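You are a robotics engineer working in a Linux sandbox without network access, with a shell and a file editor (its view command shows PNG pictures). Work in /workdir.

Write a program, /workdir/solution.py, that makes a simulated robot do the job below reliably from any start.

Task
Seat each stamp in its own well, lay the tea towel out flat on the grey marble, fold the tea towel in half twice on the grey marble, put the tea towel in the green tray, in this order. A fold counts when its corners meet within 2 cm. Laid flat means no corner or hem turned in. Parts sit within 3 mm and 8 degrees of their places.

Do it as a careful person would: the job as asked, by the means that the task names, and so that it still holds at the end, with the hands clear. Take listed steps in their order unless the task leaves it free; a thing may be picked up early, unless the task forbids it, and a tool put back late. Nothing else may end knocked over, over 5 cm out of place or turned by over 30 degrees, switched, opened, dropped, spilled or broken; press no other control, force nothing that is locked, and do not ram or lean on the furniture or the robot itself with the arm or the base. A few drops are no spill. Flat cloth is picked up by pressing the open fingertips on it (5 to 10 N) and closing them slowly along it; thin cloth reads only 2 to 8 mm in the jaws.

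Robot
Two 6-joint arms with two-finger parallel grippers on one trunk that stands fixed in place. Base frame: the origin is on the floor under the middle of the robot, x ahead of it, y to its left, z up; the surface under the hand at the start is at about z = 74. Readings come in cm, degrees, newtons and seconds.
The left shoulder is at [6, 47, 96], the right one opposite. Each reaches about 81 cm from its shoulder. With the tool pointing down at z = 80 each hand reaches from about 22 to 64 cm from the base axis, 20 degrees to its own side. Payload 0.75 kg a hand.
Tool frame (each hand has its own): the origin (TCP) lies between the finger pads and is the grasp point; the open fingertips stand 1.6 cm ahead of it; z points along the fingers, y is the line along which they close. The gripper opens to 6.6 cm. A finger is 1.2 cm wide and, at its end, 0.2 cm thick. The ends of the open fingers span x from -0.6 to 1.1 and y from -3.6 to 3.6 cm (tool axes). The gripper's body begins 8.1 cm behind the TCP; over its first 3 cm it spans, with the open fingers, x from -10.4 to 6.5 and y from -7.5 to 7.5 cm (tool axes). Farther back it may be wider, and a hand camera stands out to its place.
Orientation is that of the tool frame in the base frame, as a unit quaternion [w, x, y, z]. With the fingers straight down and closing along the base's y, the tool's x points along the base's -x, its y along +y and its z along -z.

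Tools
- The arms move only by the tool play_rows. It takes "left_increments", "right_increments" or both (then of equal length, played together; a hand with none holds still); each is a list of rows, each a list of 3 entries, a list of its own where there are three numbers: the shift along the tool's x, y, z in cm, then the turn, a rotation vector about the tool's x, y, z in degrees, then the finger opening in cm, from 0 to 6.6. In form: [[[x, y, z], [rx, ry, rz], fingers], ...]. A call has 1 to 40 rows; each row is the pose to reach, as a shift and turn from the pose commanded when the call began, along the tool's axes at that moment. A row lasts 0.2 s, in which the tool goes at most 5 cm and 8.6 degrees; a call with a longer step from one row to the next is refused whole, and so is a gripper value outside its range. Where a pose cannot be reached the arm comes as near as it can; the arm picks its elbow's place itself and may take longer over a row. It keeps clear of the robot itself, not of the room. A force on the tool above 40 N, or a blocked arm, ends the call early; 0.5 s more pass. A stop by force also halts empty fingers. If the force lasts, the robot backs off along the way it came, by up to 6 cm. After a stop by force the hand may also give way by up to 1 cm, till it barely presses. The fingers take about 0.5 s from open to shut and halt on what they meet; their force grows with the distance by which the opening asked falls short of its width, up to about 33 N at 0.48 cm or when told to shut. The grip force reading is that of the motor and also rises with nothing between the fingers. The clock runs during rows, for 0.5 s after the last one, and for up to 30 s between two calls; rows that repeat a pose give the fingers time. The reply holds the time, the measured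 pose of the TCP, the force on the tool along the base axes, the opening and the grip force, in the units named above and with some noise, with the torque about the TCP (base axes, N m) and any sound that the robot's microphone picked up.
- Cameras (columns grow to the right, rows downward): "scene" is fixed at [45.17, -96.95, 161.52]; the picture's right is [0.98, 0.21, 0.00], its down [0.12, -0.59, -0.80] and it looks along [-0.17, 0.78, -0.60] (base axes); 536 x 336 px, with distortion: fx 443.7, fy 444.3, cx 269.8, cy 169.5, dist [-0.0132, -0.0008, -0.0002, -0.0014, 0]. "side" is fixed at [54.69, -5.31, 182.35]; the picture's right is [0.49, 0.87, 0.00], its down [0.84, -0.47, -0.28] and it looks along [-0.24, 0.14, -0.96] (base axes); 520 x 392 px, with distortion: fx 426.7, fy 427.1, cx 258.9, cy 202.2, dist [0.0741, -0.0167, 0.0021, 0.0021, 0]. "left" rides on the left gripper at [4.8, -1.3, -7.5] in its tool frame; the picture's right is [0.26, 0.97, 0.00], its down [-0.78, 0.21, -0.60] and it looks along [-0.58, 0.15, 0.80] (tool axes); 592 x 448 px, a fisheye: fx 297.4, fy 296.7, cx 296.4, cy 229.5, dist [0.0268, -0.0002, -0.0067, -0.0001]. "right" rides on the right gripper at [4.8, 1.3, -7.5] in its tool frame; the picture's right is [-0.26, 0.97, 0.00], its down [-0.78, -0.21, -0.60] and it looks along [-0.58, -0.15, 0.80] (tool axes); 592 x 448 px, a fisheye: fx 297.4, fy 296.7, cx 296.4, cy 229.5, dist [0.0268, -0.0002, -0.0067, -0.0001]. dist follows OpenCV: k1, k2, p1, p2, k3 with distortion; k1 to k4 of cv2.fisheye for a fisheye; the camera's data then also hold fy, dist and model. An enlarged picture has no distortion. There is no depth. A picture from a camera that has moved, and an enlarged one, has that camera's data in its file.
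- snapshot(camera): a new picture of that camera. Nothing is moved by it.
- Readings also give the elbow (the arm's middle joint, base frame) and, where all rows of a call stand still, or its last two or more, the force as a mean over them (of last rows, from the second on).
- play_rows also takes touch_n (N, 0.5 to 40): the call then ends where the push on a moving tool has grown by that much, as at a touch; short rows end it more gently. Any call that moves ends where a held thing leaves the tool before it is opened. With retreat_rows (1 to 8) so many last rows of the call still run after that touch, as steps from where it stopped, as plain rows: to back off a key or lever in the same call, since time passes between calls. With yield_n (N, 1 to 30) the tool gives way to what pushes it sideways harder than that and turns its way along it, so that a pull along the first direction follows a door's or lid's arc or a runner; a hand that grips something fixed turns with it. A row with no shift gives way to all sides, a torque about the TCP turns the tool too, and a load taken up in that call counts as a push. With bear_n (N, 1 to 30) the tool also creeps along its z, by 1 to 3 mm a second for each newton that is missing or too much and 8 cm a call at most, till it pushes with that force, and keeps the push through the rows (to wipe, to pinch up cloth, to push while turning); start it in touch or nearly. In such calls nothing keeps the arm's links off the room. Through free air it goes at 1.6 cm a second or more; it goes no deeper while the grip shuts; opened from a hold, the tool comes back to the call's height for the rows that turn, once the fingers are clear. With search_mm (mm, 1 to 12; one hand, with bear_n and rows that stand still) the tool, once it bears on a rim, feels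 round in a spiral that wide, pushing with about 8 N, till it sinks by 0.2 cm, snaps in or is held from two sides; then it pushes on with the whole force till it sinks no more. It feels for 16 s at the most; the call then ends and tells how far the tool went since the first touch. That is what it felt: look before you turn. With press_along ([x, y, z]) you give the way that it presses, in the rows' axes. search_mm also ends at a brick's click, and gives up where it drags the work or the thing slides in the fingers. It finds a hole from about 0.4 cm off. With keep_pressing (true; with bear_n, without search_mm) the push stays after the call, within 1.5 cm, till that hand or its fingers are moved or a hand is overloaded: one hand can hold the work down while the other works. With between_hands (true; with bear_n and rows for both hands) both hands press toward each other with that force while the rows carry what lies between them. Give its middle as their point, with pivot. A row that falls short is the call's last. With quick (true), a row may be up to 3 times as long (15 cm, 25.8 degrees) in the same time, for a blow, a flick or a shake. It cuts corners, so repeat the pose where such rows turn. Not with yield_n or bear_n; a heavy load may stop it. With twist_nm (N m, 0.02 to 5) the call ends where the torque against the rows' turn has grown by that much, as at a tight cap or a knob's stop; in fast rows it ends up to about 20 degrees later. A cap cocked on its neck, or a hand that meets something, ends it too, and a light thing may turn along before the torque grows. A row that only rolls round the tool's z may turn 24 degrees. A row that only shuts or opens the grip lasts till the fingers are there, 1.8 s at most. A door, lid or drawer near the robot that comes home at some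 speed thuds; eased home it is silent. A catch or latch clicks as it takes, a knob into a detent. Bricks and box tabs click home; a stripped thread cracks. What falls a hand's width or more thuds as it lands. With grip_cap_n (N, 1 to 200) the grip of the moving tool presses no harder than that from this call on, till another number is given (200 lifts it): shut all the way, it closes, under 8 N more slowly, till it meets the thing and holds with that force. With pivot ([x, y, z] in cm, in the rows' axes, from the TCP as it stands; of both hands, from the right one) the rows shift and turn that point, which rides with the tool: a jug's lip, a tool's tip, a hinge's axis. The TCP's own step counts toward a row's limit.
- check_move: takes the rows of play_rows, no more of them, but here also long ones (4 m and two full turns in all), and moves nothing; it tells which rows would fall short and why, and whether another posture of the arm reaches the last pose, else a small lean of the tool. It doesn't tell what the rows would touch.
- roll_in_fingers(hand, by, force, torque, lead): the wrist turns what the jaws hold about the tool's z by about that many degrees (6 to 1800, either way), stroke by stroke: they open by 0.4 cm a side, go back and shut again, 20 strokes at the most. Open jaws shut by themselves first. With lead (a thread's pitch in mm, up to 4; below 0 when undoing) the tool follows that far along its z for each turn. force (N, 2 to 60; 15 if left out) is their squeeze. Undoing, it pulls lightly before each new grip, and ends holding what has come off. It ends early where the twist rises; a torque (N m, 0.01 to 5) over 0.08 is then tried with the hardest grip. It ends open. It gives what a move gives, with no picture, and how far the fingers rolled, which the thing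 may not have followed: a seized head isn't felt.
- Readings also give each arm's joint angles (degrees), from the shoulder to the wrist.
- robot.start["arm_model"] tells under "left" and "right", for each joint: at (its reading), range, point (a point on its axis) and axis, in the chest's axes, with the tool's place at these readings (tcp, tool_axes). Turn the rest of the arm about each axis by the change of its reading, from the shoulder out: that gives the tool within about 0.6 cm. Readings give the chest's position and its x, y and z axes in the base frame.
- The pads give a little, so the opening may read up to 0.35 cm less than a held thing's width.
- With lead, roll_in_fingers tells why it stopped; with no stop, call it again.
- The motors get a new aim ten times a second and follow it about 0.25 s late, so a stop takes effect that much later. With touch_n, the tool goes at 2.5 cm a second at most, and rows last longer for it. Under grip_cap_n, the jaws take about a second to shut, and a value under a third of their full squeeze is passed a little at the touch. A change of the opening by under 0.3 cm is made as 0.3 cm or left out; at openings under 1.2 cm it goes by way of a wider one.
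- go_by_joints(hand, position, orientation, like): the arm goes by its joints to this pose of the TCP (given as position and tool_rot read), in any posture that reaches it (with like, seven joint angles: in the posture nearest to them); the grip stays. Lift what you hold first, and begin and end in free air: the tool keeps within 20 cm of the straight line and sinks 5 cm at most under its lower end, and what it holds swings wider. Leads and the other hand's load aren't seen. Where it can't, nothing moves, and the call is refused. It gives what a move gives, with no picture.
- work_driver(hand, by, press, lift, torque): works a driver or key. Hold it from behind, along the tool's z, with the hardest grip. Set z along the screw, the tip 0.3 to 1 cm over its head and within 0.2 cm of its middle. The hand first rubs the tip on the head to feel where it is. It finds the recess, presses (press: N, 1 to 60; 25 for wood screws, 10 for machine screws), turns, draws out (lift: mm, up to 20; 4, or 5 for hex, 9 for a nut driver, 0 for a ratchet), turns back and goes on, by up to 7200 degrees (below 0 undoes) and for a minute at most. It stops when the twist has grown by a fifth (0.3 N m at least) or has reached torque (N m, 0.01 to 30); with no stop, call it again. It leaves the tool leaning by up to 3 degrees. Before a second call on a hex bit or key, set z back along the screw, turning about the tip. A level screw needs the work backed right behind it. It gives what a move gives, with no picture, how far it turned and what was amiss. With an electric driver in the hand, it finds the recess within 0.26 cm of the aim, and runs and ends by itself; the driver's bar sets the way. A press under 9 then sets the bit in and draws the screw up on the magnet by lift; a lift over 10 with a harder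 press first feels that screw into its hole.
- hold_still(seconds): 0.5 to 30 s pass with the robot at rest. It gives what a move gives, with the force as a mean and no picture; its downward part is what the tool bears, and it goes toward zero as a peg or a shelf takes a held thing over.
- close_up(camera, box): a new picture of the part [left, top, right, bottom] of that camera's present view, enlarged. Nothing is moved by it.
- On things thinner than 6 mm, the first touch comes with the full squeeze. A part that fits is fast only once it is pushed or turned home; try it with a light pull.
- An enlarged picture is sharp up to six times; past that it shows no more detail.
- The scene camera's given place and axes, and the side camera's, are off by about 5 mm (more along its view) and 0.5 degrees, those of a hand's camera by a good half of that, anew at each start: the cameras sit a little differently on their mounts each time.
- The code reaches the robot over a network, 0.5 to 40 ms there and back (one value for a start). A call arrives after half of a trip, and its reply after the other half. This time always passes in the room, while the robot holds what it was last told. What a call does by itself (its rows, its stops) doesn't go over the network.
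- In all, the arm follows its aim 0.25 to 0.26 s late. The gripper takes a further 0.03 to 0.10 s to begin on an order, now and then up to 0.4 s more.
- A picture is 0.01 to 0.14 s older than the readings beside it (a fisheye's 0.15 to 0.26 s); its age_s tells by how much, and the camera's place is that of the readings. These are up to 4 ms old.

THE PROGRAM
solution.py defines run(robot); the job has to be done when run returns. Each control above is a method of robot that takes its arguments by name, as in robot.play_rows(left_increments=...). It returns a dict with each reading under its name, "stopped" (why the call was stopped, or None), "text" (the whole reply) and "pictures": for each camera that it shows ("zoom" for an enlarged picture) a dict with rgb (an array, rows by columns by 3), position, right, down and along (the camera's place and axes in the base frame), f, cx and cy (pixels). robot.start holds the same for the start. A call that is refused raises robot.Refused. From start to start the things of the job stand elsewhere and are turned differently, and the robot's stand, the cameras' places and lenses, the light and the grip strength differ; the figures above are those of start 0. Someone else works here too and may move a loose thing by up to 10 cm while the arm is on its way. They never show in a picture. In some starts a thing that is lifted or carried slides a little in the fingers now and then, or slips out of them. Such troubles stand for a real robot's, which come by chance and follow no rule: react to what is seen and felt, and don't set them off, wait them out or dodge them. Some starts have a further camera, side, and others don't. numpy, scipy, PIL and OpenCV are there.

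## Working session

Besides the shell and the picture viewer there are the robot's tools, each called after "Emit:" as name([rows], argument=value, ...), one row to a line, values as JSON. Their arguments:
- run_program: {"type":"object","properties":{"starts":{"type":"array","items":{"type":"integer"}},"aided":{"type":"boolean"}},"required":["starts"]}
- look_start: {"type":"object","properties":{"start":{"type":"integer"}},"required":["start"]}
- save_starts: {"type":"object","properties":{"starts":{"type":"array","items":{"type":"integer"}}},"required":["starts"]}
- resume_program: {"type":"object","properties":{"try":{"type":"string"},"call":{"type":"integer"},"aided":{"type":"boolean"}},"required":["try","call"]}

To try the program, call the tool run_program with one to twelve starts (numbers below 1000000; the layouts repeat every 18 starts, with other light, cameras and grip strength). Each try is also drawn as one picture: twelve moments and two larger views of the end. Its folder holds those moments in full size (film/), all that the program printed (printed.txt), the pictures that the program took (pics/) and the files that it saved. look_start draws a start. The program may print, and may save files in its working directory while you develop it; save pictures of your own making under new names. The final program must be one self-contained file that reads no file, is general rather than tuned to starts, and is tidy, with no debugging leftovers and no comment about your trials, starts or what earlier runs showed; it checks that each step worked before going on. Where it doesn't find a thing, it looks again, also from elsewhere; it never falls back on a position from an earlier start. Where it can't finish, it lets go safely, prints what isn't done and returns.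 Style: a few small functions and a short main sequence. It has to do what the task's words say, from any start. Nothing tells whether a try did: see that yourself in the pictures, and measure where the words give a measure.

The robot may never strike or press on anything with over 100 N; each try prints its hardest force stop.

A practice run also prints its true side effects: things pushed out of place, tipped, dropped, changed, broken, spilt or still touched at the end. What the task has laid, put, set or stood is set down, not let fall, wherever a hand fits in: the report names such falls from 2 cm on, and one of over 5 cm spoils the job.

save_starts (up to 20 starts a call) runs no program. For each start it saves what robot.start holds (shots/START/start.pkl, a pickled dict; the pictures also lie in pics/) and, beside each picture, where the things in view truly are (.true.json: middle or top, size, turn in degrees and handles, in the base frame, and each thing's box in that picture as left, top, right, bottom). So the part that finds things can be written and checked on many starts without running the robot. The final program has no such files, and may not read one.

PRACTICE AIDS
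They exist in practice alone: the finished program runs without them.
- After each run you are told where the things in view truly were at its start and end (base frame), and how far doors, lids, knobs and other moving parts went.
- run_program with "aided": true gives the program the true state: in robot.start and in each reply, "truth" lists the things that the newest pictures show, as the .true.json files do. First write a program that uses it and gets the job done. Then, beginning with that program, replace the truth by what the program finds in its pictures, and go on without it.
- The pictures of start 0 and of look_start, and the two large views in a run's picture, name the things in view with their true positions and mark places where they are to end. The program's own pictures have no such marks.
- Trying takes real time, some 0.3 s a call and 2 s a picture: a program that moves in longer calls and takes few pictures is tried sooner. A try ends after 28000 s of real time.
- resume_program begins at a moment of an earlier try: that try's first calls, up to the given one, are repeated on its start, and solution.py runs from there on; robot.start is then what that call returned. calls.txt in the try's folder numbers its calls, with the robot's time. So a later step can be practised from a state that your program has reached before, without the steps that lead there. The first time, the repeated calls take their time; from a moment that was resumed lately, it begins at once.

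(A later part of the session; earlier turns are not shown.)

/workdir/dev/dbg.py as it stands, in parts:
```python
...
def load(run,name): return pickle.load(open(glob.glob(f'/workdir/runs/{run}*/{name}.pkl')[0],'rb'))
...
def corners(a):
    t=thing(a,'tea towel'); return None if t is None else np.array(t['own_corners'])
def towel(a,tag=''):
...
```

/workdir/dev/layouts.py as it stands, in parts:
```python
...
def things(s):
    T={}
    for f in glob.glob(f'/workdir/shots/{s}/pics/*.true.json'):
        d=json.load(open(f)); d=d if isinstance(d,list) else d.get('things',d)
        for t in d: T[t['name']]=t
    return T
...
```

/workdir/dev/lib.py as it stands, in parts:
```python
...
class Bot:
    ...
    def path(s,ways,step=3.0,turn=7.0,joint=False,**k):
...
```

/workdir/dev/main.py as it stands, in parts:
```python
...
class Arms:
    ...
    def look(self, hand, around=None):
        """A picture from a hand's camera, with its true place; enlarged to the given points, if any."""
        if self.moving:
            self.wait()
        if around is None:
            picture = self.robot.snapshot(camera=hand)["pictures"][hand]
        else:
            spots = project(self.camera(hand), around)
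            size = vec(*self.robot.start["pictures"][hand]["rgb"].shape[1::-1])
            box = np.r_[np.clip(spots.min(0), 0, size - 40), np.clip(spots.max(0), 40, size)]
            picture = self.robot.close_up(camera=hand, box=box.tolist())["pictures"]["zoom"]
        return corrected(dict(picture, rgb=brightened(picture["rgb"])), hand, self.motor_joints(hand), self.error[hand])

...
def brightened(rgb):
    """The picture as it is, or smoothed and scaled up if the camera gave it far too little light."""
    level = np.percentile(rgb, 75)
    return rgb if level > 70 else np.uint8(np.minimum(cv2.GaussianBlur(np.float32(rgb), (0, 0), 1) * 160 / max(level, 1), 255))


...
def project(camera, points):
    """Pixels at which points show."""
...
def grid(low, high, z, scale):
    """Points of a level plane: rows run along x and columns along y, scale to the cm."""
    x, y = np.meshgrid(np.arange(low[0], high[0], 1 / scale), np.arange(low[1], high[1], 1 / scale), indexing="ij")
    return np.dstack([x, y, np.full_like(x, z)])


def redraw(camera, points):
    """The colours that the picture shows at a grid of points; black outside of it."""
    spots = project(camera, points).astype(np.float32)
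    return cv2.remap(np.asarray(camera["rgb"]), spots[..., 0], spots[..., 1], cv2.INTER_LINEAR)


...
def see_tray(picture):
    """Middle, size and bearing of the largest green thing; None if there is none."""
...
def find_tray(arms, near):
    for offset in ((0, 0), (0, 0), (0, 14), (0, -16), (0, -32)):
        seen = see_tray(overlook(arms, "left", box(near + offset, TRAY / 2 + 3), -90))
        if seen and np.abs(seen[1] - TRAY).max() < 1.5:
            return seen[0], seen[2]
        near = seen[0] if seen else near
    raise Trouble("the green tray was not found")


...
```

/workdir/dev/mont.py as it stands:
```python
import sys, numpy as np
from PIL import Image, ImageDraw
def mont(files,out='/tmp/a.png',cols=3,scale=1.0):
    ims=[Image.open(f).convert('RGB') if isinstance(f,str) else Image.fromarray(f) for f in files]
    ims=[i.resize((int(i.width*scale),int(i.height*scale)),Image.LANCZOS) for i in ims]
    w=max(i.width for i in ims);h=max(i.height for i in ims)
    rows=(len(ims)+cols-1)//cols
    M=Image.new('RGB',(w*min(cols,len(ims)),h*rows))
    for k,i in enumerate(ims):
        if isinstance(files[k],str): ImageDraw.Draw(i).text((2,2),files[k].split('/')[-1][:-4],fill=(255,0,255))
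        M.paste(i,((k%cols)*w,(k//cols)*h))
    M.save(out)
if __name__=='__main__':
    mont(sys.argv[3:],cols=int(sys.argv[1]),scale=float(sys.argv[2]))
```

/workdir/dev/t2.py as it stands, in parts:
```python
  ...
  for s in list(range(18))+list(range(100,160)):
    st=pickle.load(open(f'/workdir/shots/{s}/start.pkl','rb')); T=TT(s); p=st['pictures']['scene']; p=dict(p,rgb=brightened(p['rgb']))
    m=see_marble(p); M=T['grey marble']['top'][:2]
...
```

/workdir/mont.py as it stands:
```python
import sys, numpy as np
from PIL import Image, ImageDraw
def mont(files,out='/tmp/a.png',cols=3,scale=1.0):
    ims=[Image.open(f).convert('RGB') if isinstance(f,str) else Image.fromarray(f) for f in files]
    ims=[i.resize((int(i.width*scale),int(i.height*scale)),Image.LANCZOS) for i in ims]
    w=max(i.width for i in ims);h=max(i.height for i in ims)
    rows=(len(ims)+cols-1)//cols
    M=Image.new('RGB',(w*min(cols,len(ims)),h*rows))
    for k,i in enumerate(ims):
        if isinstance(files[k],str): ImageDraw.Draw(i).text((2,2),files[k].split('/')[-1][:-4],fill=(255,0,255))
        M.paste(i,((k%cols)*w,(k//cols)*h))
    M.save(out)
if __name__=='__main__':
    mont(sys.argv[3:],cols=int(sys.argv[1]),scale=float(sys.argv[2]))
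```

View /tmp/a.png

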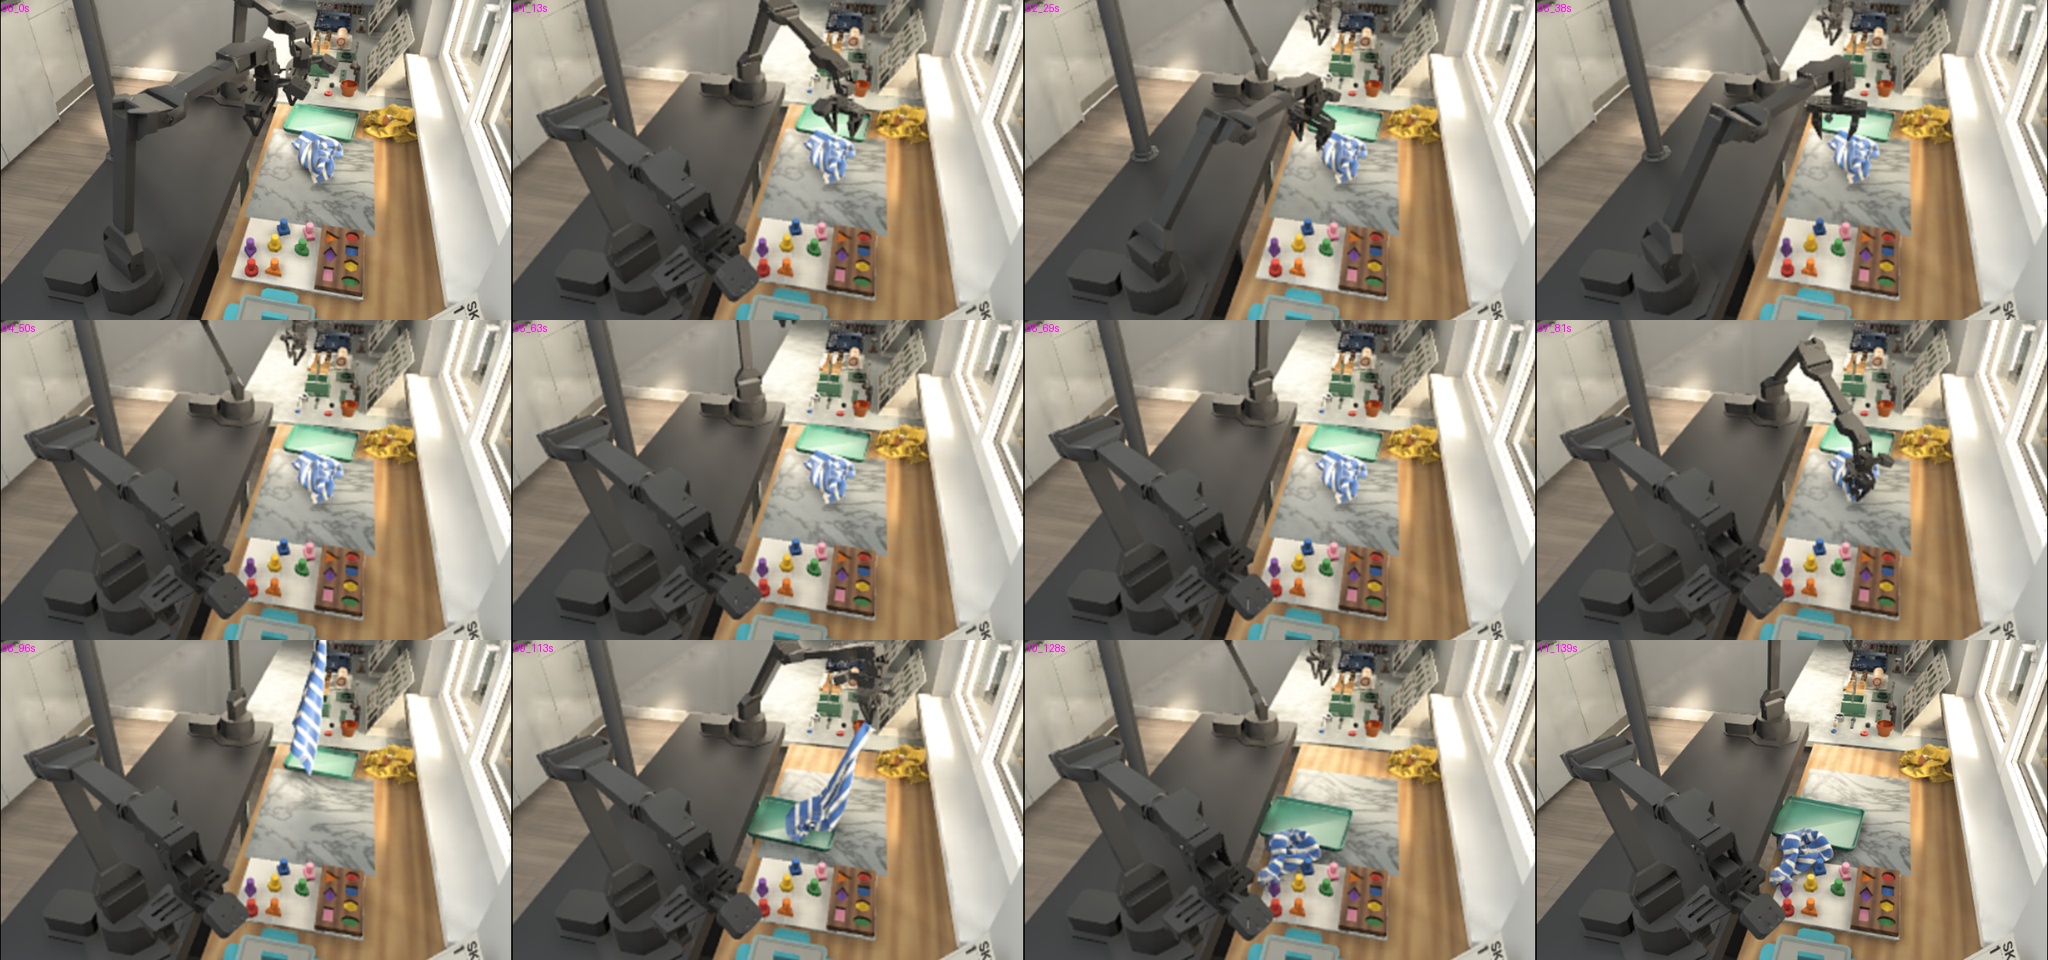

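```bash
cd /workdir; python3 dev/brief.py runs/070_start* | grep -v '^  !\|^  $' | cut -c1-260; grep -n "spins\|SPINS" dev/src_070/e_cloth.py; sed -n '/def take_trailing_corner/,/raise Trouble/p' dev/src_070/e_cloth.py
```

```text
runs/070_start0 
  74s SURVEY 0.24 mis18.53 18.53 z[0.0,0.0,0.0,2.7] | L:c0@4.0/w3.4/l1 ok[0.23]; 0.75,1,30; R:c2@1.1/w3.4/l7 ok[0.26]; 0.92,1,24; span44.1; 
  175s SURVEY 0.62 mis9.6 9.6 z[0.6,1.8,1.2,0.1] | L:c0@3.5/w3.4/l0 ok[0.2]; 0.63,-1,-78; span40.8; 
  223s SURVEY 0.65 mis57.59 69.2 z[0.6,0.9,1.6,0.0] | none; none; none; none; L:c2@5.3/w5.5/l28 ok[0.38]; none; none; R:c0@2.9/w3.4/l34 ok[0.26]; 0.89,1,18; span41.9; 
  386s SURVEY 0.35 mis13.17 8.55 z[1.5,0.0,2.2,0.0] | none; none; none; none; L:c2@0.8/w3.4/l1 ok[0.29]; 0.89,1,-60; span47.6; 
  520s SURVEY 0.41 mis24.71 24.71 z[1.5,0.0,0.0,0.1] | L:c1@5.2/w3.4/l0 ok[0.26]; 0.48,-1,-138; span40.4; 
  569s SURVEY 0.67 mis7.06 7.58 z[1.5,0.1,0.1,0.8] | 
  END 569 /2058
runs/070_start1 
  74s SURVEY 0.21 mis18.94 18.94 z[0.0,0.0,0.0,1.5] | L:c0@2.4/w3.4/l1 ok[0.2]; 0.82,1,30; none; none; R:c2@0.6/w3.4/l6 ok[0.2]; 0.68,1,0; span47.8; 
  197s SURVEY 0.47 mis11.12 11.12 z[0.4,0.4,0.5,0.1] | L:c3@2.9/w3.4/l1 ok[0.26]; 0.72,-1,-150; span40.7; 
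  248s SURVEY 0.96 mis1.07 12.56 z[0.2,0.0,0.5,0.0] | none; none; none; none; none; none; L:c1@1.4/w5.5/l1 ok[0.24]; R:c3@2.1/w3.4/l25 ok[0.2]; 0.7,1,12; span47.9; 
  376s SURVEY 0.44 mis10.18 10.18 z[0.3,1.1,0.0,1.8] | none; L:c1@1.3/w3.4/l1 ok[0.64]; 0.64,1,-90; span45.8; 
  457s SURVEY 0.62 mis11.39 11.39 z[0.0,2.2,0.0,1.5] | L:c2@0.9/w3.4/l1 ok[0.42]; 0.74,-1,-132; span38.0; 
  501s SURVEY 0.98 mis2.49 11.87 z[1.4,1.4,0.0,0.0] | 
  END 501 /1502
runs/070_start10 
  76s SURVEY 0.21 mis18.0 16.23 z[0.0,0.0,0.0,3.4] | L:c0@4.2/w3.4/l1 MISS[0.02]; L:c0@4.4/w4.2/l1 ok[0.18]; 0.65,1,36; R:c2@1.0/w3.4/l1 ok[0.27]; 0.96,1,24; span48.0; 
  198s SURVEY 0.51 mis12.7 8.77 z[0.0,0.1,1.2,1.4] | none; none; none; none; 
  303s SURVEY 0.19 mis20.49 20.49 z[0.0,1.5,4.1,0.0] | none; none; none; none; L:c1@4.1/w3.4/l11 ok[0.3]; 0.75,1,150; none; none; none; none; 
  458s SURVEY 0.15 mis22.15 22.15 z[0.0,0.4,0.0,0.0] | 
  END 458 /1452
runs/070_start11 
  74s SURVEY 0.2 mis18.08 18.08 z[0.0,0.0,0.0,3.7] | L:c0@2.6/w3.4/l1 ok[0.19]; 0.83,1,30; R:c2@1.7/w3.4/l1 ok[0.24]; 0.64,1,-18; span47.6; 
  163s SURVEY 0.51 mis9.12 9.12 z[0.0,0.1,1.4,2.6] | L:c0@3.3/w3.4/l1 ok[0.3]; 0.69,1,-36; span47.9; 
  236s SURVEY 0.28 mis15.54 11.8 z[0.0,0.2,1.5,0.0] | L:c3@6.8/w3.4/l0 ok[0.27]; 0.66,-1,-90; span41.2; 
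  282s SURVEY 0.4 mis10.67 10.67 z[4.8,0.0,0.0,0.0] | none; R:c2@1.2/w3.4/l15 ok[0.32]; 0.62,1,48; none; none; none; L:c3@7.5/w3.4/l1 ok[0.38]; 0.86,-1,-48; span45.2; 
  451s SURVEY 0.51 mis9.23 9.23 z[3.4,0.0,2.2,0.0] | none; none; none; L:c3@2.1/w3.4/l1 ok[0.27]; 0.8,-1,-48; span42.3; 
  583s SURVEY 0.96 mis3.67 12.36 z[0.4,0.9,3.0,1.3] | none; none; none; none; L:c3@6.4/w3.4/l1 ok[0.46]; 0.58,-1,-24; span45.5; 
  722s SURVEY 0.71 mis5.63 9.06 z[1.7,0.8,2.6,0.0] | 
  744s SURVEY 0.57 mis9.03 5.19 z[2.3,0.8,3.4,0.0] | 
  END 744 /2633
runs/070_start2 
  76s SURVEY 0.2 mis16.54 15.92 z[0.0,0.0,0.0,2.5] | L:c0@4.1/w3.4/l1 ok[0.26]; 0.59,1,24; R:c2@1.6/w3.4/l17 ok[0.3]; 0.77,1,24; span41.3; 
  168s SURVEY 0.43 mis11.87 4.65 z[2.4,1.0,1.8,0.1] | L:c3@2.0/w3.4/l1 ok[0.26]; 0.6,-1,-126; span40.6; 
  219s SURVEY 0.34 mis16.18 5.84 z[3.0,0.0,0.8,0.2] | none; none; L:c0@4.9/w5.5/l1 ok[0.22]; R:c2@1.7/w3.4/l32 ok[0.26]; 0.9,1,30; span41.2; 
  329s SURVEY 0.54 mis9.46 7.47 z[0.0,1.1,2.5,2.3] | none; none; L:c3@2.8/w3.4/l1 ok[0.3]; 0.77,1,-42; span41.0; 
  439s SURVEY 0.81 mis5.25 11.23 z[1.3,1.2,2.2,0.3] | none; none; none; none; L:c3@4.1/w3.4/l1 ok[0.26]; 0.51,1,180; span44.7; 
  575s SURVEY 0.54 mis14.36 14.36 z[2.4,0.0,2.0,0.4] | L:c3@1.7/w3.4/l1 ok[0.26]; 0.74,-1,-126; span41.0; 
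  625s SURVEY 0.96 mis0.81 11.94 z[1.5,0.0,0.2,0.7] | L:c3@19.9/w3.4/l1 R:c1@11.8/w3.4/l9 ok[0.22]; L:c0@9.9/w6.4/l1 R:c2@19.7/w6.4/l13 ok[0.37]; 
  ok[0.18]; 
  END 770 /2604
runs/070_start3 
  76s SURVEY 0.21 mis18.18 18.18 z[0.0,0.0,0.0,0.0] | L:c0@2.9/w3.4/l0 ok[0.27]; 0.81,1,36; none; none; none; R:c2@1.1/w3.4/l16 ok[0.23]; 0.84,1,6; span48.0; 
  236s SURVEY 0.51 mis9.22 8.27 z[1.3,0.7,1.3,0.0] | L:c3@2.2/w3.4/l1 ok[0.27]; 0.8,-1,-114; span40.8; 
  285s SURVEY 0.98 mis0.6 12.21 z[0.4,0.0,0.0,0.1] | L:c3@19.9/w3.4/l1 
  R:c1@9.8/w3.4/l10 ok[0.19]; 
  END 336 /988
runs/070_start4 
  74s SURVEY 0.21 mis15.45 15.12 z[0.0,0.0,0.0,3.1] | R:c0@2.9/w3.4/l13 ok[0.26]; 0.82,1,30; L:c2@1.3/w3.4/l1 ok[0.26]; 0.91,1,-72; span47.7; 
  168s SURVEY 0.52 mis8.86 8.67 z[2.3,0.2,0.0,0.6] | L:c1@1.1/w3.4/l1 ok[0.29]; 0.76,-1,-138; span40.8; 
  216s SURVEY 0.98 mis0.67 12.25 z[0.2,0.0,0.0,0.0] | L:c0@20.6/w3.4/l1 R:c3@19.8/w3.4/l11 ok[0.23]; L:c3@12.4/w6.4/l1 R:c3@21.9/w6.4/l9 ok[0.41]; 
  ok[0.26]; 
  END 362 /1073
runs/070_start5 
  73s SURVEY 0.23 mis20.5 20.5 z[0.0,0.0,0.0,0.1] | R:c0@2.6/w3.4/l15 ok[0.27]; 0.85,1,36; none; none; L:c2@1.0/w3.4/l1 ok[0.27]; 0.85,1,-90; span48.0; 
  205s SURVEY 0.42 mis12.47 12.47 z[2.0,0.1,0.0,2.2] | L:c1@1.7/w3.4/l1 ok[0.27]; 0.81,-1,-132; span40.6; 
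  254s SURVEY 0.98 mis0.66 12.21 z[0.1,0.0,0.0,0.0] | L:c1@20.2/w3.4/l1 R:c2@20.4/w3.4/l10 ok[0.24]; L:c3@12.1/w6.4/l1 R:c3@21.6/w6.4/l9 ok[0.41]; 
  ok[0.27]; 
  END 395 /1200
runs/070_start6 
  73s SURVEY 0.22 mis16.45 16.45 z[0.0,0.0,0.0,2.7] | L:c0@4.0/w3.4/l0 MISS[0.0]; L:c0@4.9/w4.2/l1 MISS[0.0]; L:c0@2.1/w5.0/l1 ok[0.25]; 0.62,1,24; none; R:c2@1.0/w3.4/l23 ok[0.3]; 0.75,1,24; span47.2; 
  218s SURVEY 0.46 mis9.47 9.47 z[1.4,0.1,1.4,0.2] | L:c3@2.8/w3.4/l1 ok[0.18]; 0.65,-1,-120; span40.4; 
  267s SURVEY 0.4 mis13.26 13.26 z[1.3,0.1,0.2,1.6] | none; none; L:c2@1.5/w5.5/l36 ok[0.32]; R:c0@2.9/w3.4/l1 ok[0.37]; 0.6,1,24; span45.8; 
  367s SURVEY 0.52 mis11.73 11.73 z[2.7,0.0,0.2,0.0] | L:c1@1.2/w3.4/l1 ok[0.25]; 0.84,-1,-120; span40.5; 
  415s SURVEY 0.9 mis2.43 12.12 z[0.0,0.0,0.0,2.2] | 
  END 415 /1423
runs/070_start7 
  75s SURVEY 0.2 mis20.49 20.49 z[0.0,0.0,0.0,4.0] | R:c0@2.7/w3.4/l22 ok[0.27]; 0.82,1,24; none; none; L:c2@0.3/w3.4/l1 ok[0.27]; 0.62,1,-60; span46.6; 
  206s SURVEY 0.59 mis11.37 12.75 z[2.1,0.0,1.7,0.1] | L:c1@1.3/w3.4/l1 ok[0.27]; 0.8,-1,-138; span40.9; 
  256s SURVEY 0.97 mis0.75 12.29 z[0.3,0.0,0.9,0.0] | L:c0@20.2/w3.4/l3 R:c3@20.0/w3.4/l13 ok[0.23]; L:c1@11.8/w6.4/l1 R:c1@22.2/w6.4/l9 ok[0.31]; 
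  ok[0.2]; 
  END 393 /1216
runs/070_start8 
  73s SURVEY 0.21 mis16.12 16.12 z[0.0,0.0,0.0,2.9] | none; R:c0@2.8/w3.4/l1 ok[0.27]; 0.85,1,30; none; none; none; none; 
  205s SURVEY 0.23 mis18.0 18.0 z[4.5,0.0,0.4,2.8] | none; none; none; none; 
  250s SURVEY 0.23 mis17.66 17.66 z[4.5,0.0,0.4,2.8] | 
  END 250 /676
runs/070_start9 
  73s SURVEY 0.2 mis17.57 17.57 z[0.0,0.0,0.0,3.3] | L:c0@3.7/w3.4/l1 MISS[0.0]; L:c0@3.5/w4.2/l1 ok[0.16]; 0.67,1,30; none; R:c2@1.2/w3.4/l7 ok[0.23]; 0.81,1,6; span47.8; 
  201s SURVEY 0.39 mis12.64 7.06 z[0.0,0.7,1.4,0.6] | none; none; none; none; none; L:c0@2.9/w3.4/l1 ok[0.43]; 0.74,1,-84; span47.2; 
  340s SURVEY 0.35 mis17.04 17.04 z[0.0,0.3,1.5,0.0] | L:c3@0.5/w3.4/l1 ok[0.31]; 0.52,-1,-108; span40.6; 
  383s SURVEY 0.95 mis1.75 12.19 z[2.9,0.0,0.0,0.0] | none; R:c2@0.7/w3.4/l19 ok[0.23]; 0.75,1,90; none; none; none; L:c3@6.0/w3.4/l1 ok[0.27]; 0.76,-1,-42; span44.0; 
  551s SURVEY 0.48 mis13.0 13.0 z[4.4,0.0,1.5,0.0] | none; none; none; L:c3@0.4/w3.4/l1 ok[0.35]; 0.53,-1,-72; span41.9; 
  677s SURVEY 0.85 mis4.77 12.45 z[1.5,0.1,1.5,1.0] | none; none; none; none; L:c3@0.8/w3.4/l1 ok[0.31]; 0.51,-1,-72; span42.2; 
  806s SURVEY 0.86 mis3.62 12.14 z[1.4,0.1,1.8,1.2] | 
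  828s SURVEY 0.66 mis6.92 13.15 z[1.4,0.1,1.4,1.1] | 
  END 828 /2991
218:        lane, veer, spins = min(site.low + 16, 12), -20, (-70, 20, -155, -70)
220:        lane, veer, spins = np.clip(site.low + 3, -8, -2), 28, (135, 45, -60, 135)
221:    for spin, choosy in zip(spins, (True, True, True, False)):
def take_trailing_corner(arms, site, hand):
    """The other hand lets the towel hang and draws its lower end up over the worktop's edge; this one takes the corner there."""
    holder, start = OTHER[hand], site.edge - 2.5
    if holder == "right":
        lane, veer, spins = min(site.low + 16, 12), -20, (-70, 20, -155, -70)
    else:
        lane, veer, spins = np.clip(site.low + 3, -8, -2), 28, (135, 45, -60, 135)
    for spin, choosy in zip(spins, (True, True, True, False)):
        yaw = heading(holder, (start, lane)) + spin
        arms.park(hand)
        carry(arms, {holder: [tips_at(holder, vec(start + 10, lane, TABLE + 52), heading(holder, (start, lane))),
                              tips_at(holder, vec(start, lane, TABLE + 54), yaw)]}, step=3)
        arms.wait(1)
        path = [(start, lane, 45), (start + 12, lane + veer / 5, 42), (50, lane + veer, 31)]
        carry(arms, {holder: [tips_at(holder, vec(x, y, TABLE + z), yaw) for x, y, z in path]})

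        def suits(corner):
            toward = unit(tips_of(arms.goal(holder))[:2] - corner.place)
            return not choosy or (corner.sense > 0 and corner.score > 0.6 and 8 < wrap(bearing(toward) - bearing(corner.along)) < 75)
        if take_corner(arms, site, hand, vec(31, lane + veer / 3), 12, suits):
            return
    raise Trouble("no trailing corner of the towel was found")
```

```bash
cd /workdir; python3 dev/mont.py 7 1.0 runs/071_start12/dbg/00[3-6]*.jpg runs/071_start14/dbg/00[3-5]*.jpg runs/071_start1/dbg/00[3-5]*.jpg runs/071_start16/dbg/00[5-6]*.jpg runs/071_start8/dbg/00[4-6]*.jpg runs/071_start10/dbg/00[7-9]*.jpg runs/070_start3/dbg/00[3-7]*.jpg runs/070_start5/dbg/00[3-6]*.jpg
```

```text
(no output)
```

View /tmp/a.png

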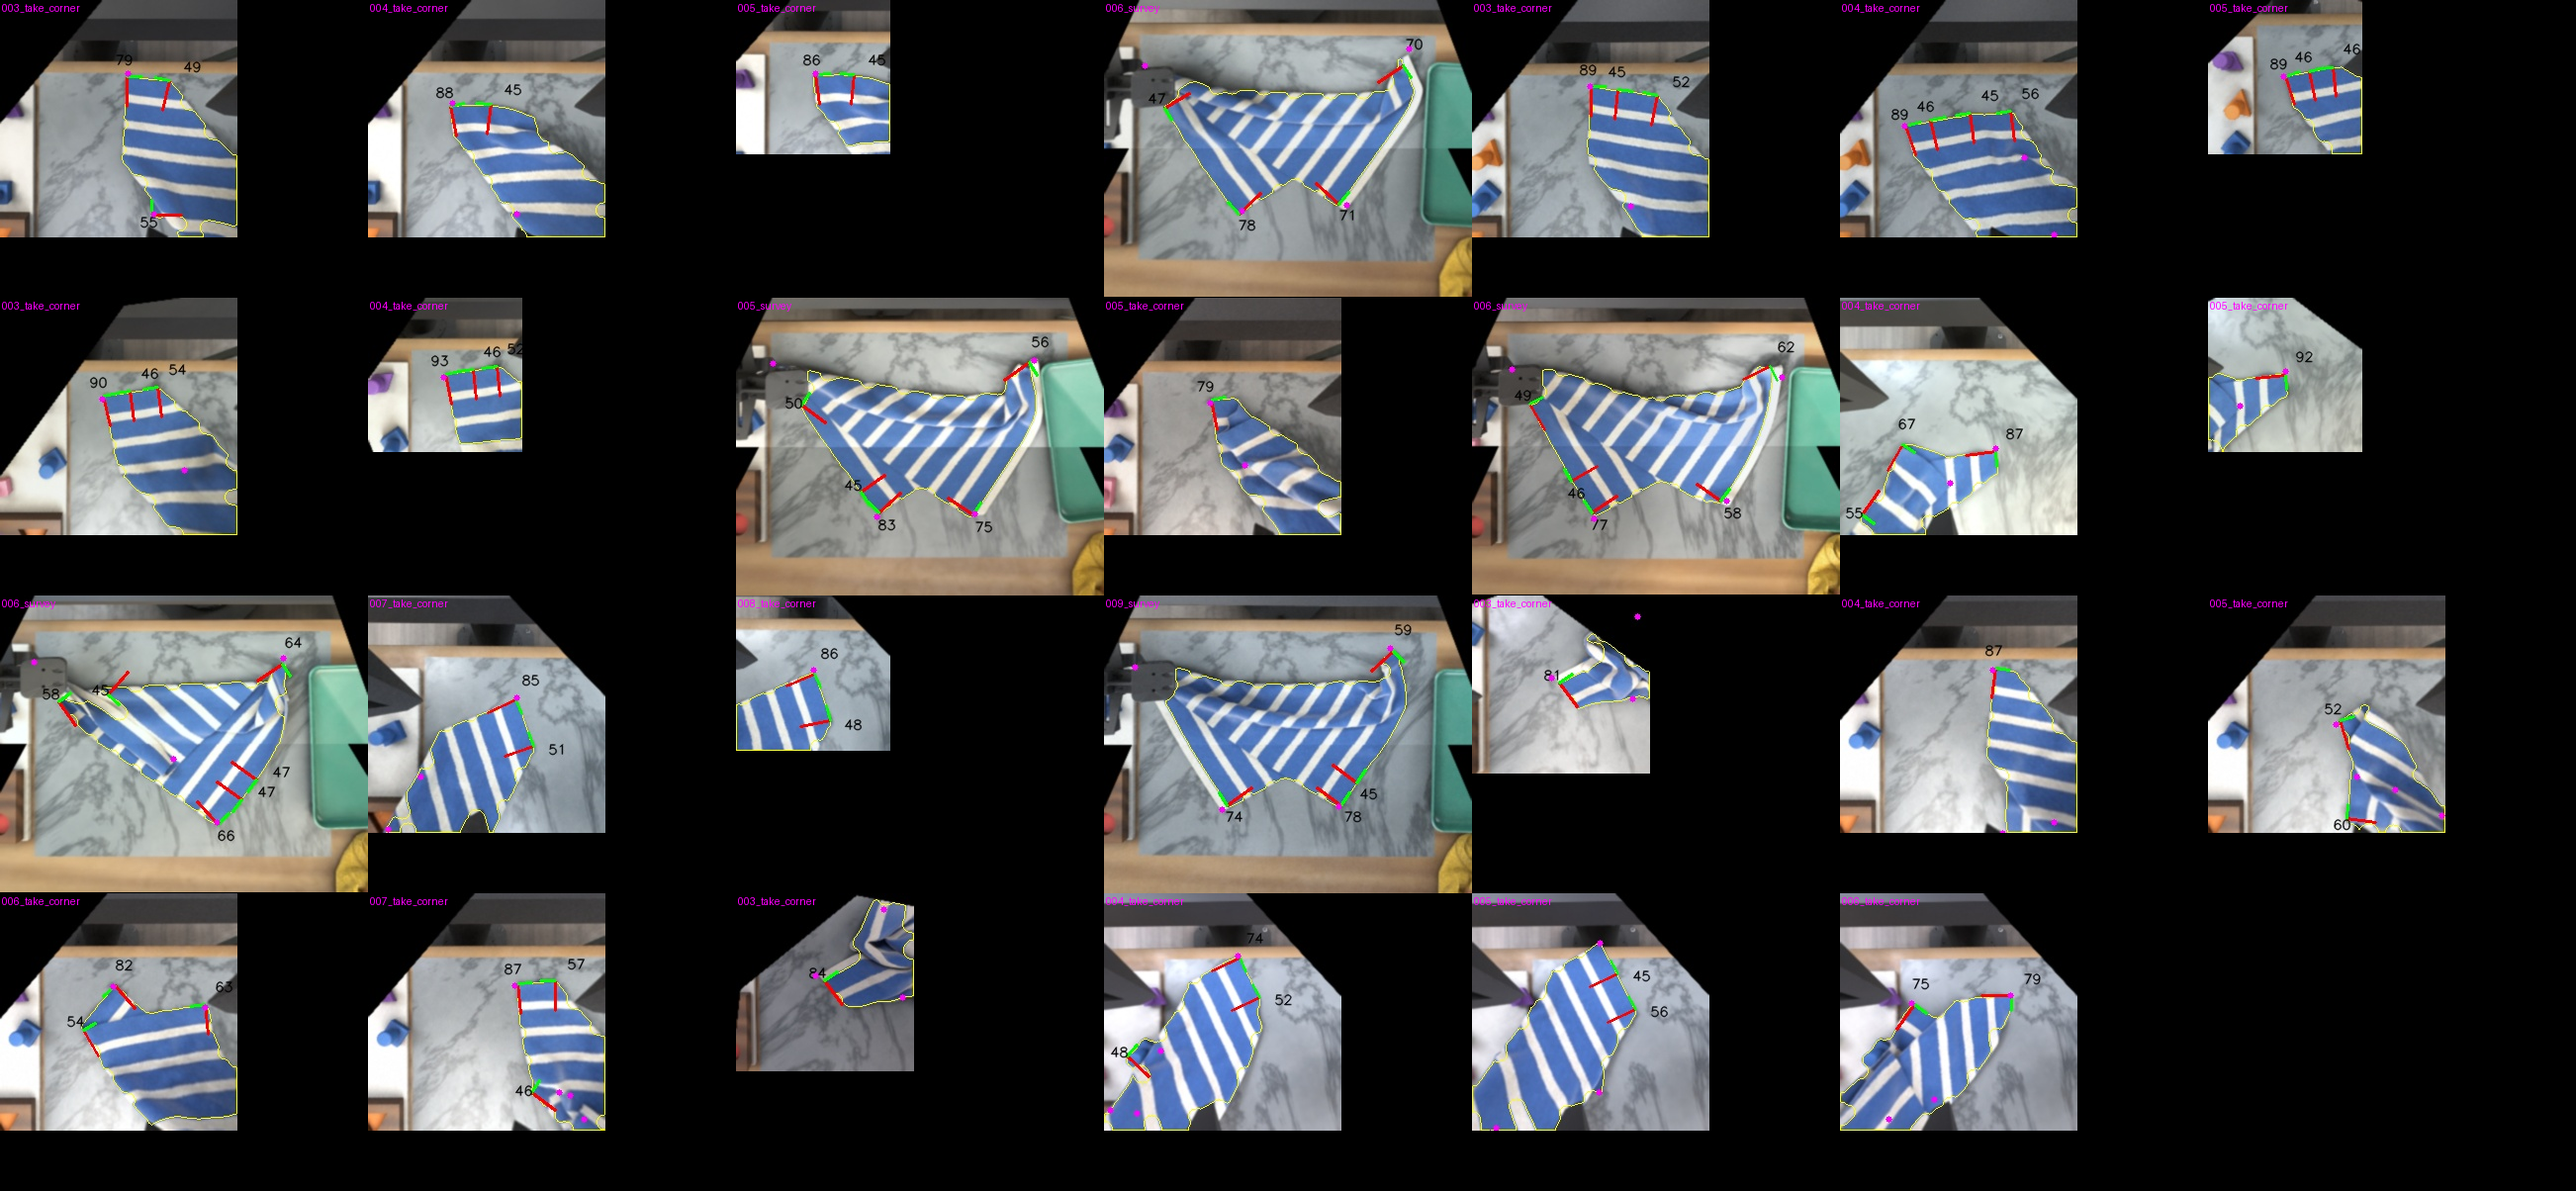

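```bash
cd /workdir
python3 - <<'E'
import sys,pickle; sys.path.insert(0,'dev')
from main import *
ims=[]
for s,n in ((0,2),(2,2),(6,2),(9,2),(10,2),(16,2),(11,2),(14,2)):
    d=pickle.load(open(f'runs/071_start{s}/dbg/{n:03d}.pkl','rb')); p=d['pic'][0]
    c=np.array(d['towel']['own_corners'])[0]
    pts=grid(c[:2]-[5,4],c[:2]+[10,11],74.1,30)
    im=redraw(p,pts).copy(); cv2.circle(im,(4*30,5*30),4,(255,0,255),-1); cv2.putText(im,f'{s} cam {np.round(p["position"]-c)}',(5,20),0,0.6,(255,0,0),2)
    ims.append(im[:450,:450])
cv2.imwrite('/tmp/a.png',np.vstack([np.hstack(ims[:4]),np.hstack(ims[4:])])[...,::-1])
E
```

```text
(no output)
```

View /tmp/a.png

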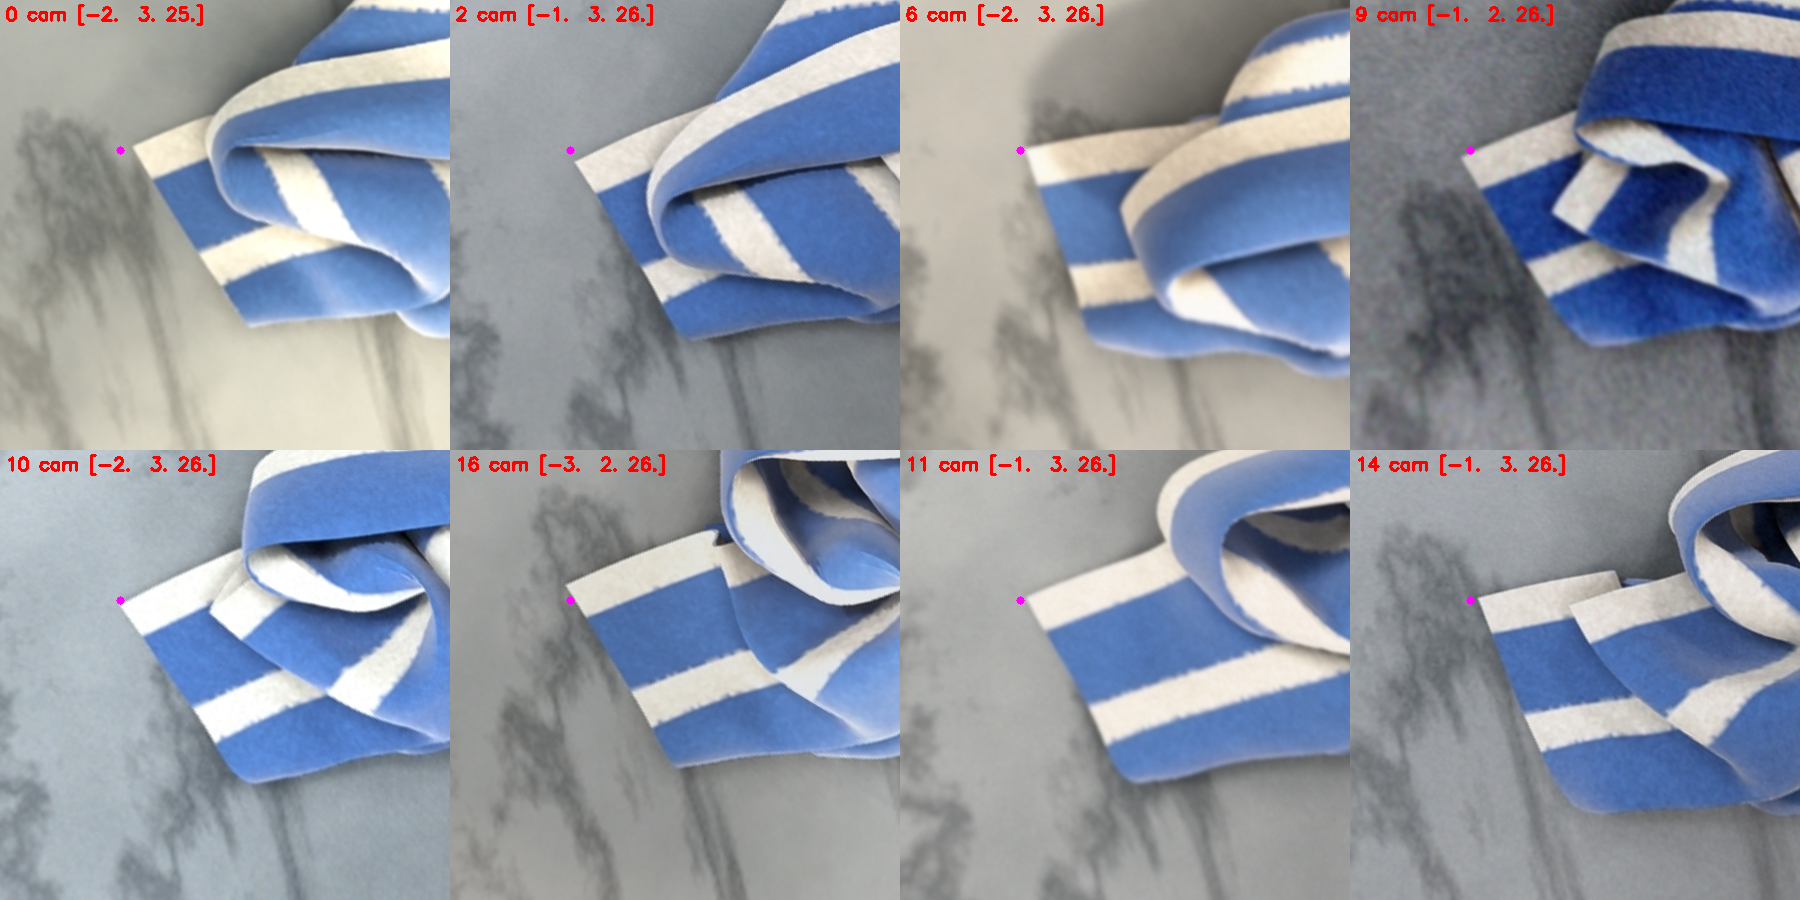

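```bash
cd /workdir; python3 dev/mont.py 4 0.7 runs/071_start15/pics/0[5-7]*.png runs/071_start15/pics/000_left.png; python3 - <<'E'
import sys,json; sys.path.insert(0,'dev')
from main import *
from PIL import Image
for n in ('057','061','066'):
    im=np.array(Image.open(f'runs/071_start15/pics/{n}_zoom.png').convert('RGB')); print(n,im.shape)
    j=json.load(open(f'runs/071_start15/pics/{n}_zoom.json')); p={k:(np.array(v) if isinstance(v,list) else v) for k,v in j.items()}; p['rgb']=im
    print(see_tray(p))
    for q in ((40,48),(35,45),(45,52),(40,20),(40,62)):
        u,v=project(p,[*q,74.4]).astype(int)
        if 3<u<im.shape[1]-3 and 3<v<im.shape[0]-3: print(q,im[v-3:v+3,u-3:u+3].reshape(-1,3).mean(0).round())
E
```

```text
057 (592, 592, 3)
None
(40, 48) [ 98. 169. 161.]
(35, 45) [ 97. 169. 161.]
(45, 52) [ 93. 166. 158.]
(40, 62) [45. 48. 49.]
061 (592, 592, 3)
None
(40, 48) [100. 172. 164.]
(35, 45) [ 99. 173. 164.]
(45, 52) [ 95. 169. 161.]
(40, 62) [41. 44. 44.]
066 (592, 592, 3)
None
(40, 48) [ 92. 163. 156.]
(45, 52) [ 91. 166. 157.]
(40, 62) [43. 43. 41.]
```

View /tmp/a.png

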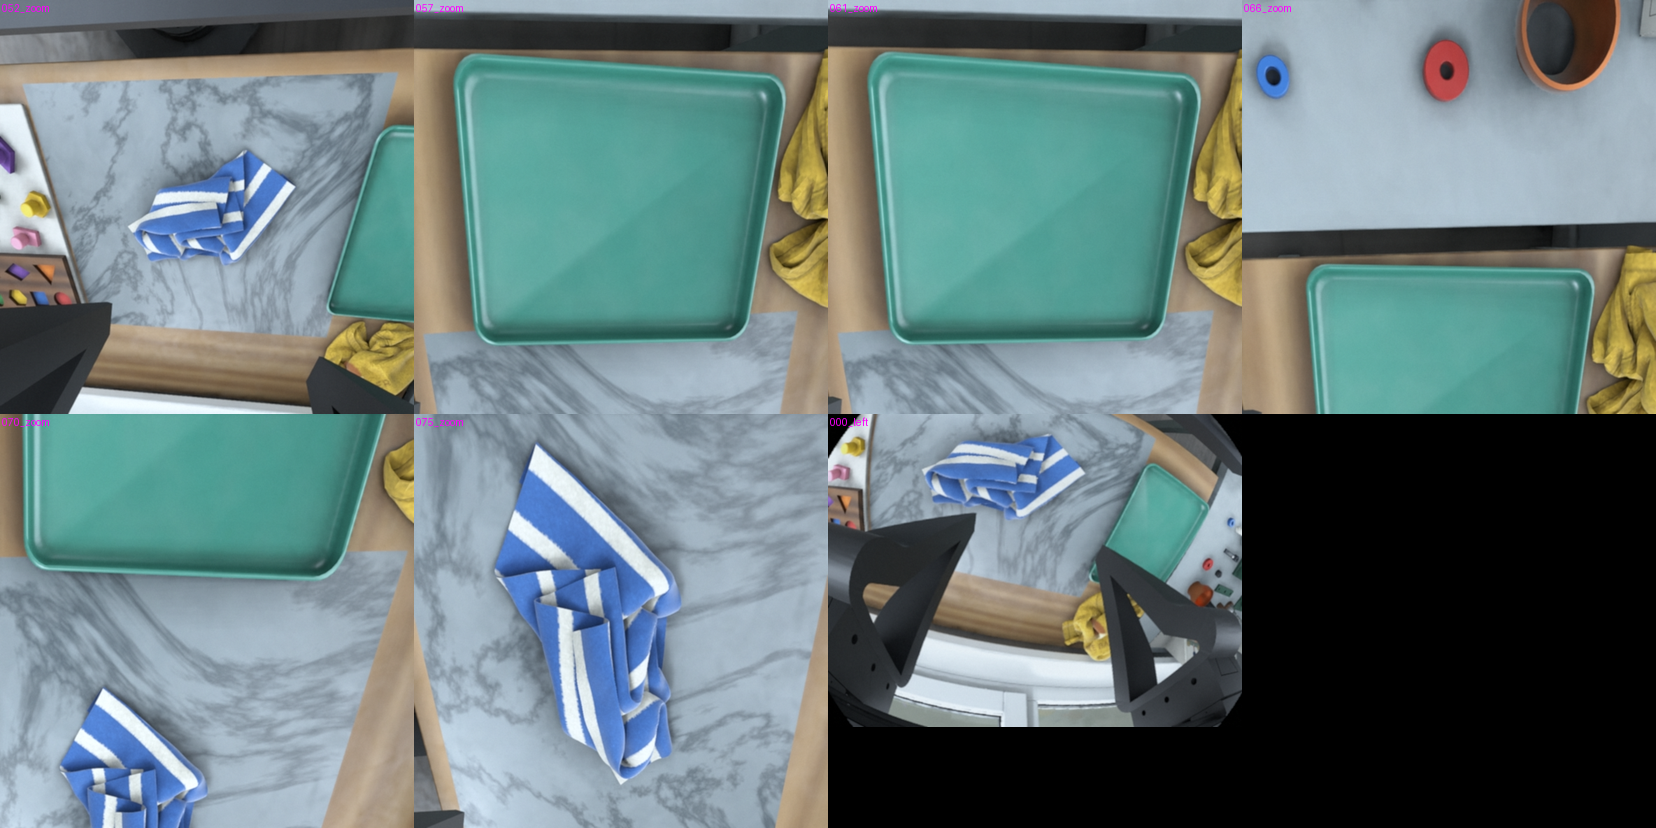

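```bash
cd /workdir; python3 - <<'E'
import sys,json,pickle,glob; sys.path.insert(0,'dev')
from main import *
rows=[]
for f in sorted(glob.glob('shots/*/start.pkl'),key=lambda s:int(s.split('/')[1])):
    s=pickle.load(open(f,'rb')); p=s['pictures']['left']; p=dict(p,rgb=brightened(np.asarray(p['rgb'])))
    tr=json.load(open(glob.glob(f.replace('start.pkl','pics/*scene*.true.json'))[0]))
    tr=tr if isinstance(tr,list) else tr.get('things',tr)
    t=[t for t in tr if t['name']=='green tray'][0]; c=np.array(t['centre'])
    L=np.log(redraw(p,grid(c[:2]-[9,5],c[:2]+[-2,5],74.4,3))+8.).reshape(-1,3); m=np.median(L,0)
    M=np.log(redraw(p,grid([24,c[1]-50],[28,c[1]-15],74.,3))+8.).reshape(-1,3); mm=np.median(M,0)
    A=np.log(redraw(p,grid([30,c[1]-40],[48,c[1]-18],76.,3))+8.).reshape(-1,3); b=A[(A[:,2]-A[:,0])>0.45+mm[2]-mm[0]]; b=np.median(b,0) if len(b) else np.zeros(3)
    rows.append((int(f.split('/')[1]),m[1]-m[0],(m[1]-m[2])/(m[1]-m[0]),mm[1]-mm[0],np.percentile(M[:,1]-M[:,0],97),b[1]-b[0],(b[1]-b[2])/(b[1]-b[0]+1e-6),np.exp(m[1])-8))
R=np.array(rows); np.set_printoptions(precision=2,suppress=True)
for i,n in enumerate(['tray g-r','tray ratio','marble g-r','marble g-r 97','towel g-r','towel ratio','tray green'],1):
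    o=np.argsort(R[:,i]); print(n,[(int(R[k,0]),round(R[k,i],2)) for k in o[:4]],[(int(R[k,0]),round(R[k,i],2)) for k in o[-4:]])
E
```

```text
Traceback (most recent call last):
  File "<stdin>", line 8, in <module>
IndexError: list index out of range
```

```bash
cd /workdir; ls shots/0 shots/0/pics shots/100/*; head -c 600 shots/100/pics/*left*.true.json 2>/dev/null || true
```

```text
shots/100/start.pkl

shots/0:
pics
start.pkl

shots/0/pics:
000_left.json
000_left.png
000_left.true.json
000_right.json
000_right.png
000_right.true.json
000_scene.json
000_scene.png
000_scene.true.json
000_side.json
000_side.png
000_side.true.json

shots/100/pics:
000_left.json
000_left.png
000_left.true.json
000_right.json
000_right.png
000_right.true.json
000_scene.json
000_scene.png
000_scene.true.json
000_side.json
000_side.png
000_side.true.json
{"time_s": 0.0, "things": [{"name": "round biscuit stamp", "centre": [28.0, -28.7, 77.2], "size": [3.5, 3.5, 4.4], "yaw": -90.0, "tilt": 0, "foot_top_z": [75.0, 79.4], "box": [-9, -4, 20, 35]}, {"name": "square biscuit stamp", "centre": [34.5, -14.3, 77.2], "size": [3.1, 3.1, 4.4], "yaw": -65.0, "tilt": 0, "foot_top_z": [75.0, 79.4], "box": [35, 37, 87, 83]}, {"name": "six-sided biscuit stamp", "centre": [27.8, -22.8, 77.2], "size": [3.9, 3.4, 4.4], "yaw": -129.0, "tilt": 0, "foot_top_z": [75.0, 79.4], "box": [-14, -19, 51, 48]}, {"name": "oval biscuit stamp", "centre": [34.5, -21.5, 77.2], "s
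```

```bash
cd /workdir; cat > dev/colours.py <<'E'
import sys,json,pickle,glob; sys.path.insert(0,'dev')
from main import *
rows=[]
for f in sorted(glob.glob('shots/*/start.pkl'),key=lambda s:int(s.split('/')[1])):
    s=pickle.load(open(f,'rb')); p=s['pictures']['left']; p=dict(p,rgb=brightened(np.asarray(p['rgb'])))
    tr=[t for g in glob.glob(f.replace('start.pkl','pics/*.true.json')) for t in json.load(open(g))['things'] if t['name']=='green tray']
    if not tr: continue
    c=np.array(tr[0]['centre'])
    L=np.log(redraw(p,grid(c[:2]-[9,5],c[:2]+[-2,5],74.4,3))+8.).reshape(-1,3); m=np.median(L,0)
    M=np.log(redraw(p,grid([24,c[1]-50],[28,c[1]-15],74.,3))+8.).reshape(-1,3); mm=np.median(M,0)
    A=np.log(redraw(p,grid([30,c[1]-40],[48,c[1]-18],76.,3))+8.).reshape(-1,3); b=A[(A[:,2]-A[:,0])>0.45+mm[2]-mm[0]]; b=np.median(b,0) if len(b) else np.zeros(3)
    rows.append((int(f.split('/')[1]),m[1]-m[0],(m[1]-m[2])/(m[1]-m[0]),mm[1]-mm[0],np.percentile(M[:,1]-M[:,0],97),b[1]-b[0],(b[1]-b[2])/(b[1]-b[0]+1e-6),np.exp(m[1])-8))
R=np.array(rows); np.set_printoptions(precision=2,suppress=True); print(len(R))
for i,n in enumerate(['tray g-r','tray ratio','marble g-r','marble g-r 97','towel g-r','towel ratio','tray green'],1):
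    o=np.argsort(R[:,i]); print(n,[(int(R[k,0]),float(round(R[k,i],2))) for k in o[:4]],[(int(R[k,0]),float(round(R[k,i],2))) for k in o[-4:]])
E
python3 dev/colours.py
```

```text
47
tray g-r [(111, 0.28), (101, 0.32), (143, 0.34), (105, 0.36)] [(145, 0.57), (124, 0.6), (158, 0.6), (15, 0.61)]
tray ratio [(158, 0.08), (108, 0.09), (15, 0.1), (124, 0.12)] [(0, 0.48), (134, 0.51), (128, 0.52), (143, 0.56)]
marble g-r [(134, -0.04), (152, -0.03), (149, -0.02), (2, 0.0)] [(0, 0.01), (100, 0.02), (102, 0.03), (12, 0.04)]
marble g-r 97 [(2, 0.0), (11, 0.0), (13, 0.0), (105, 0.0)] [(158, 0.11), (15, 0.12), (17, 0.23), (100, 0.32)]
towel g-r [(149, 0.22), (105, 0.23), (143, 0.23), (134, 0.24)] [(112, 0.35), (158, 0.37), (108, 0.37), (15, 0.39)]
towel ratio [(106, -1.53), (149, -1.52), (120, -1.46), (104, -1.45)] [(12, -1.13), (147, -1.1), (0, -1.05), (155, -1.03)]
tray green [(2, 140.0), (147, 145.0), (106, 158.0), (146, 160.0)] [(105, 231.0), (17, 233.0), (107, 242.0), (100, 254.0)]
```

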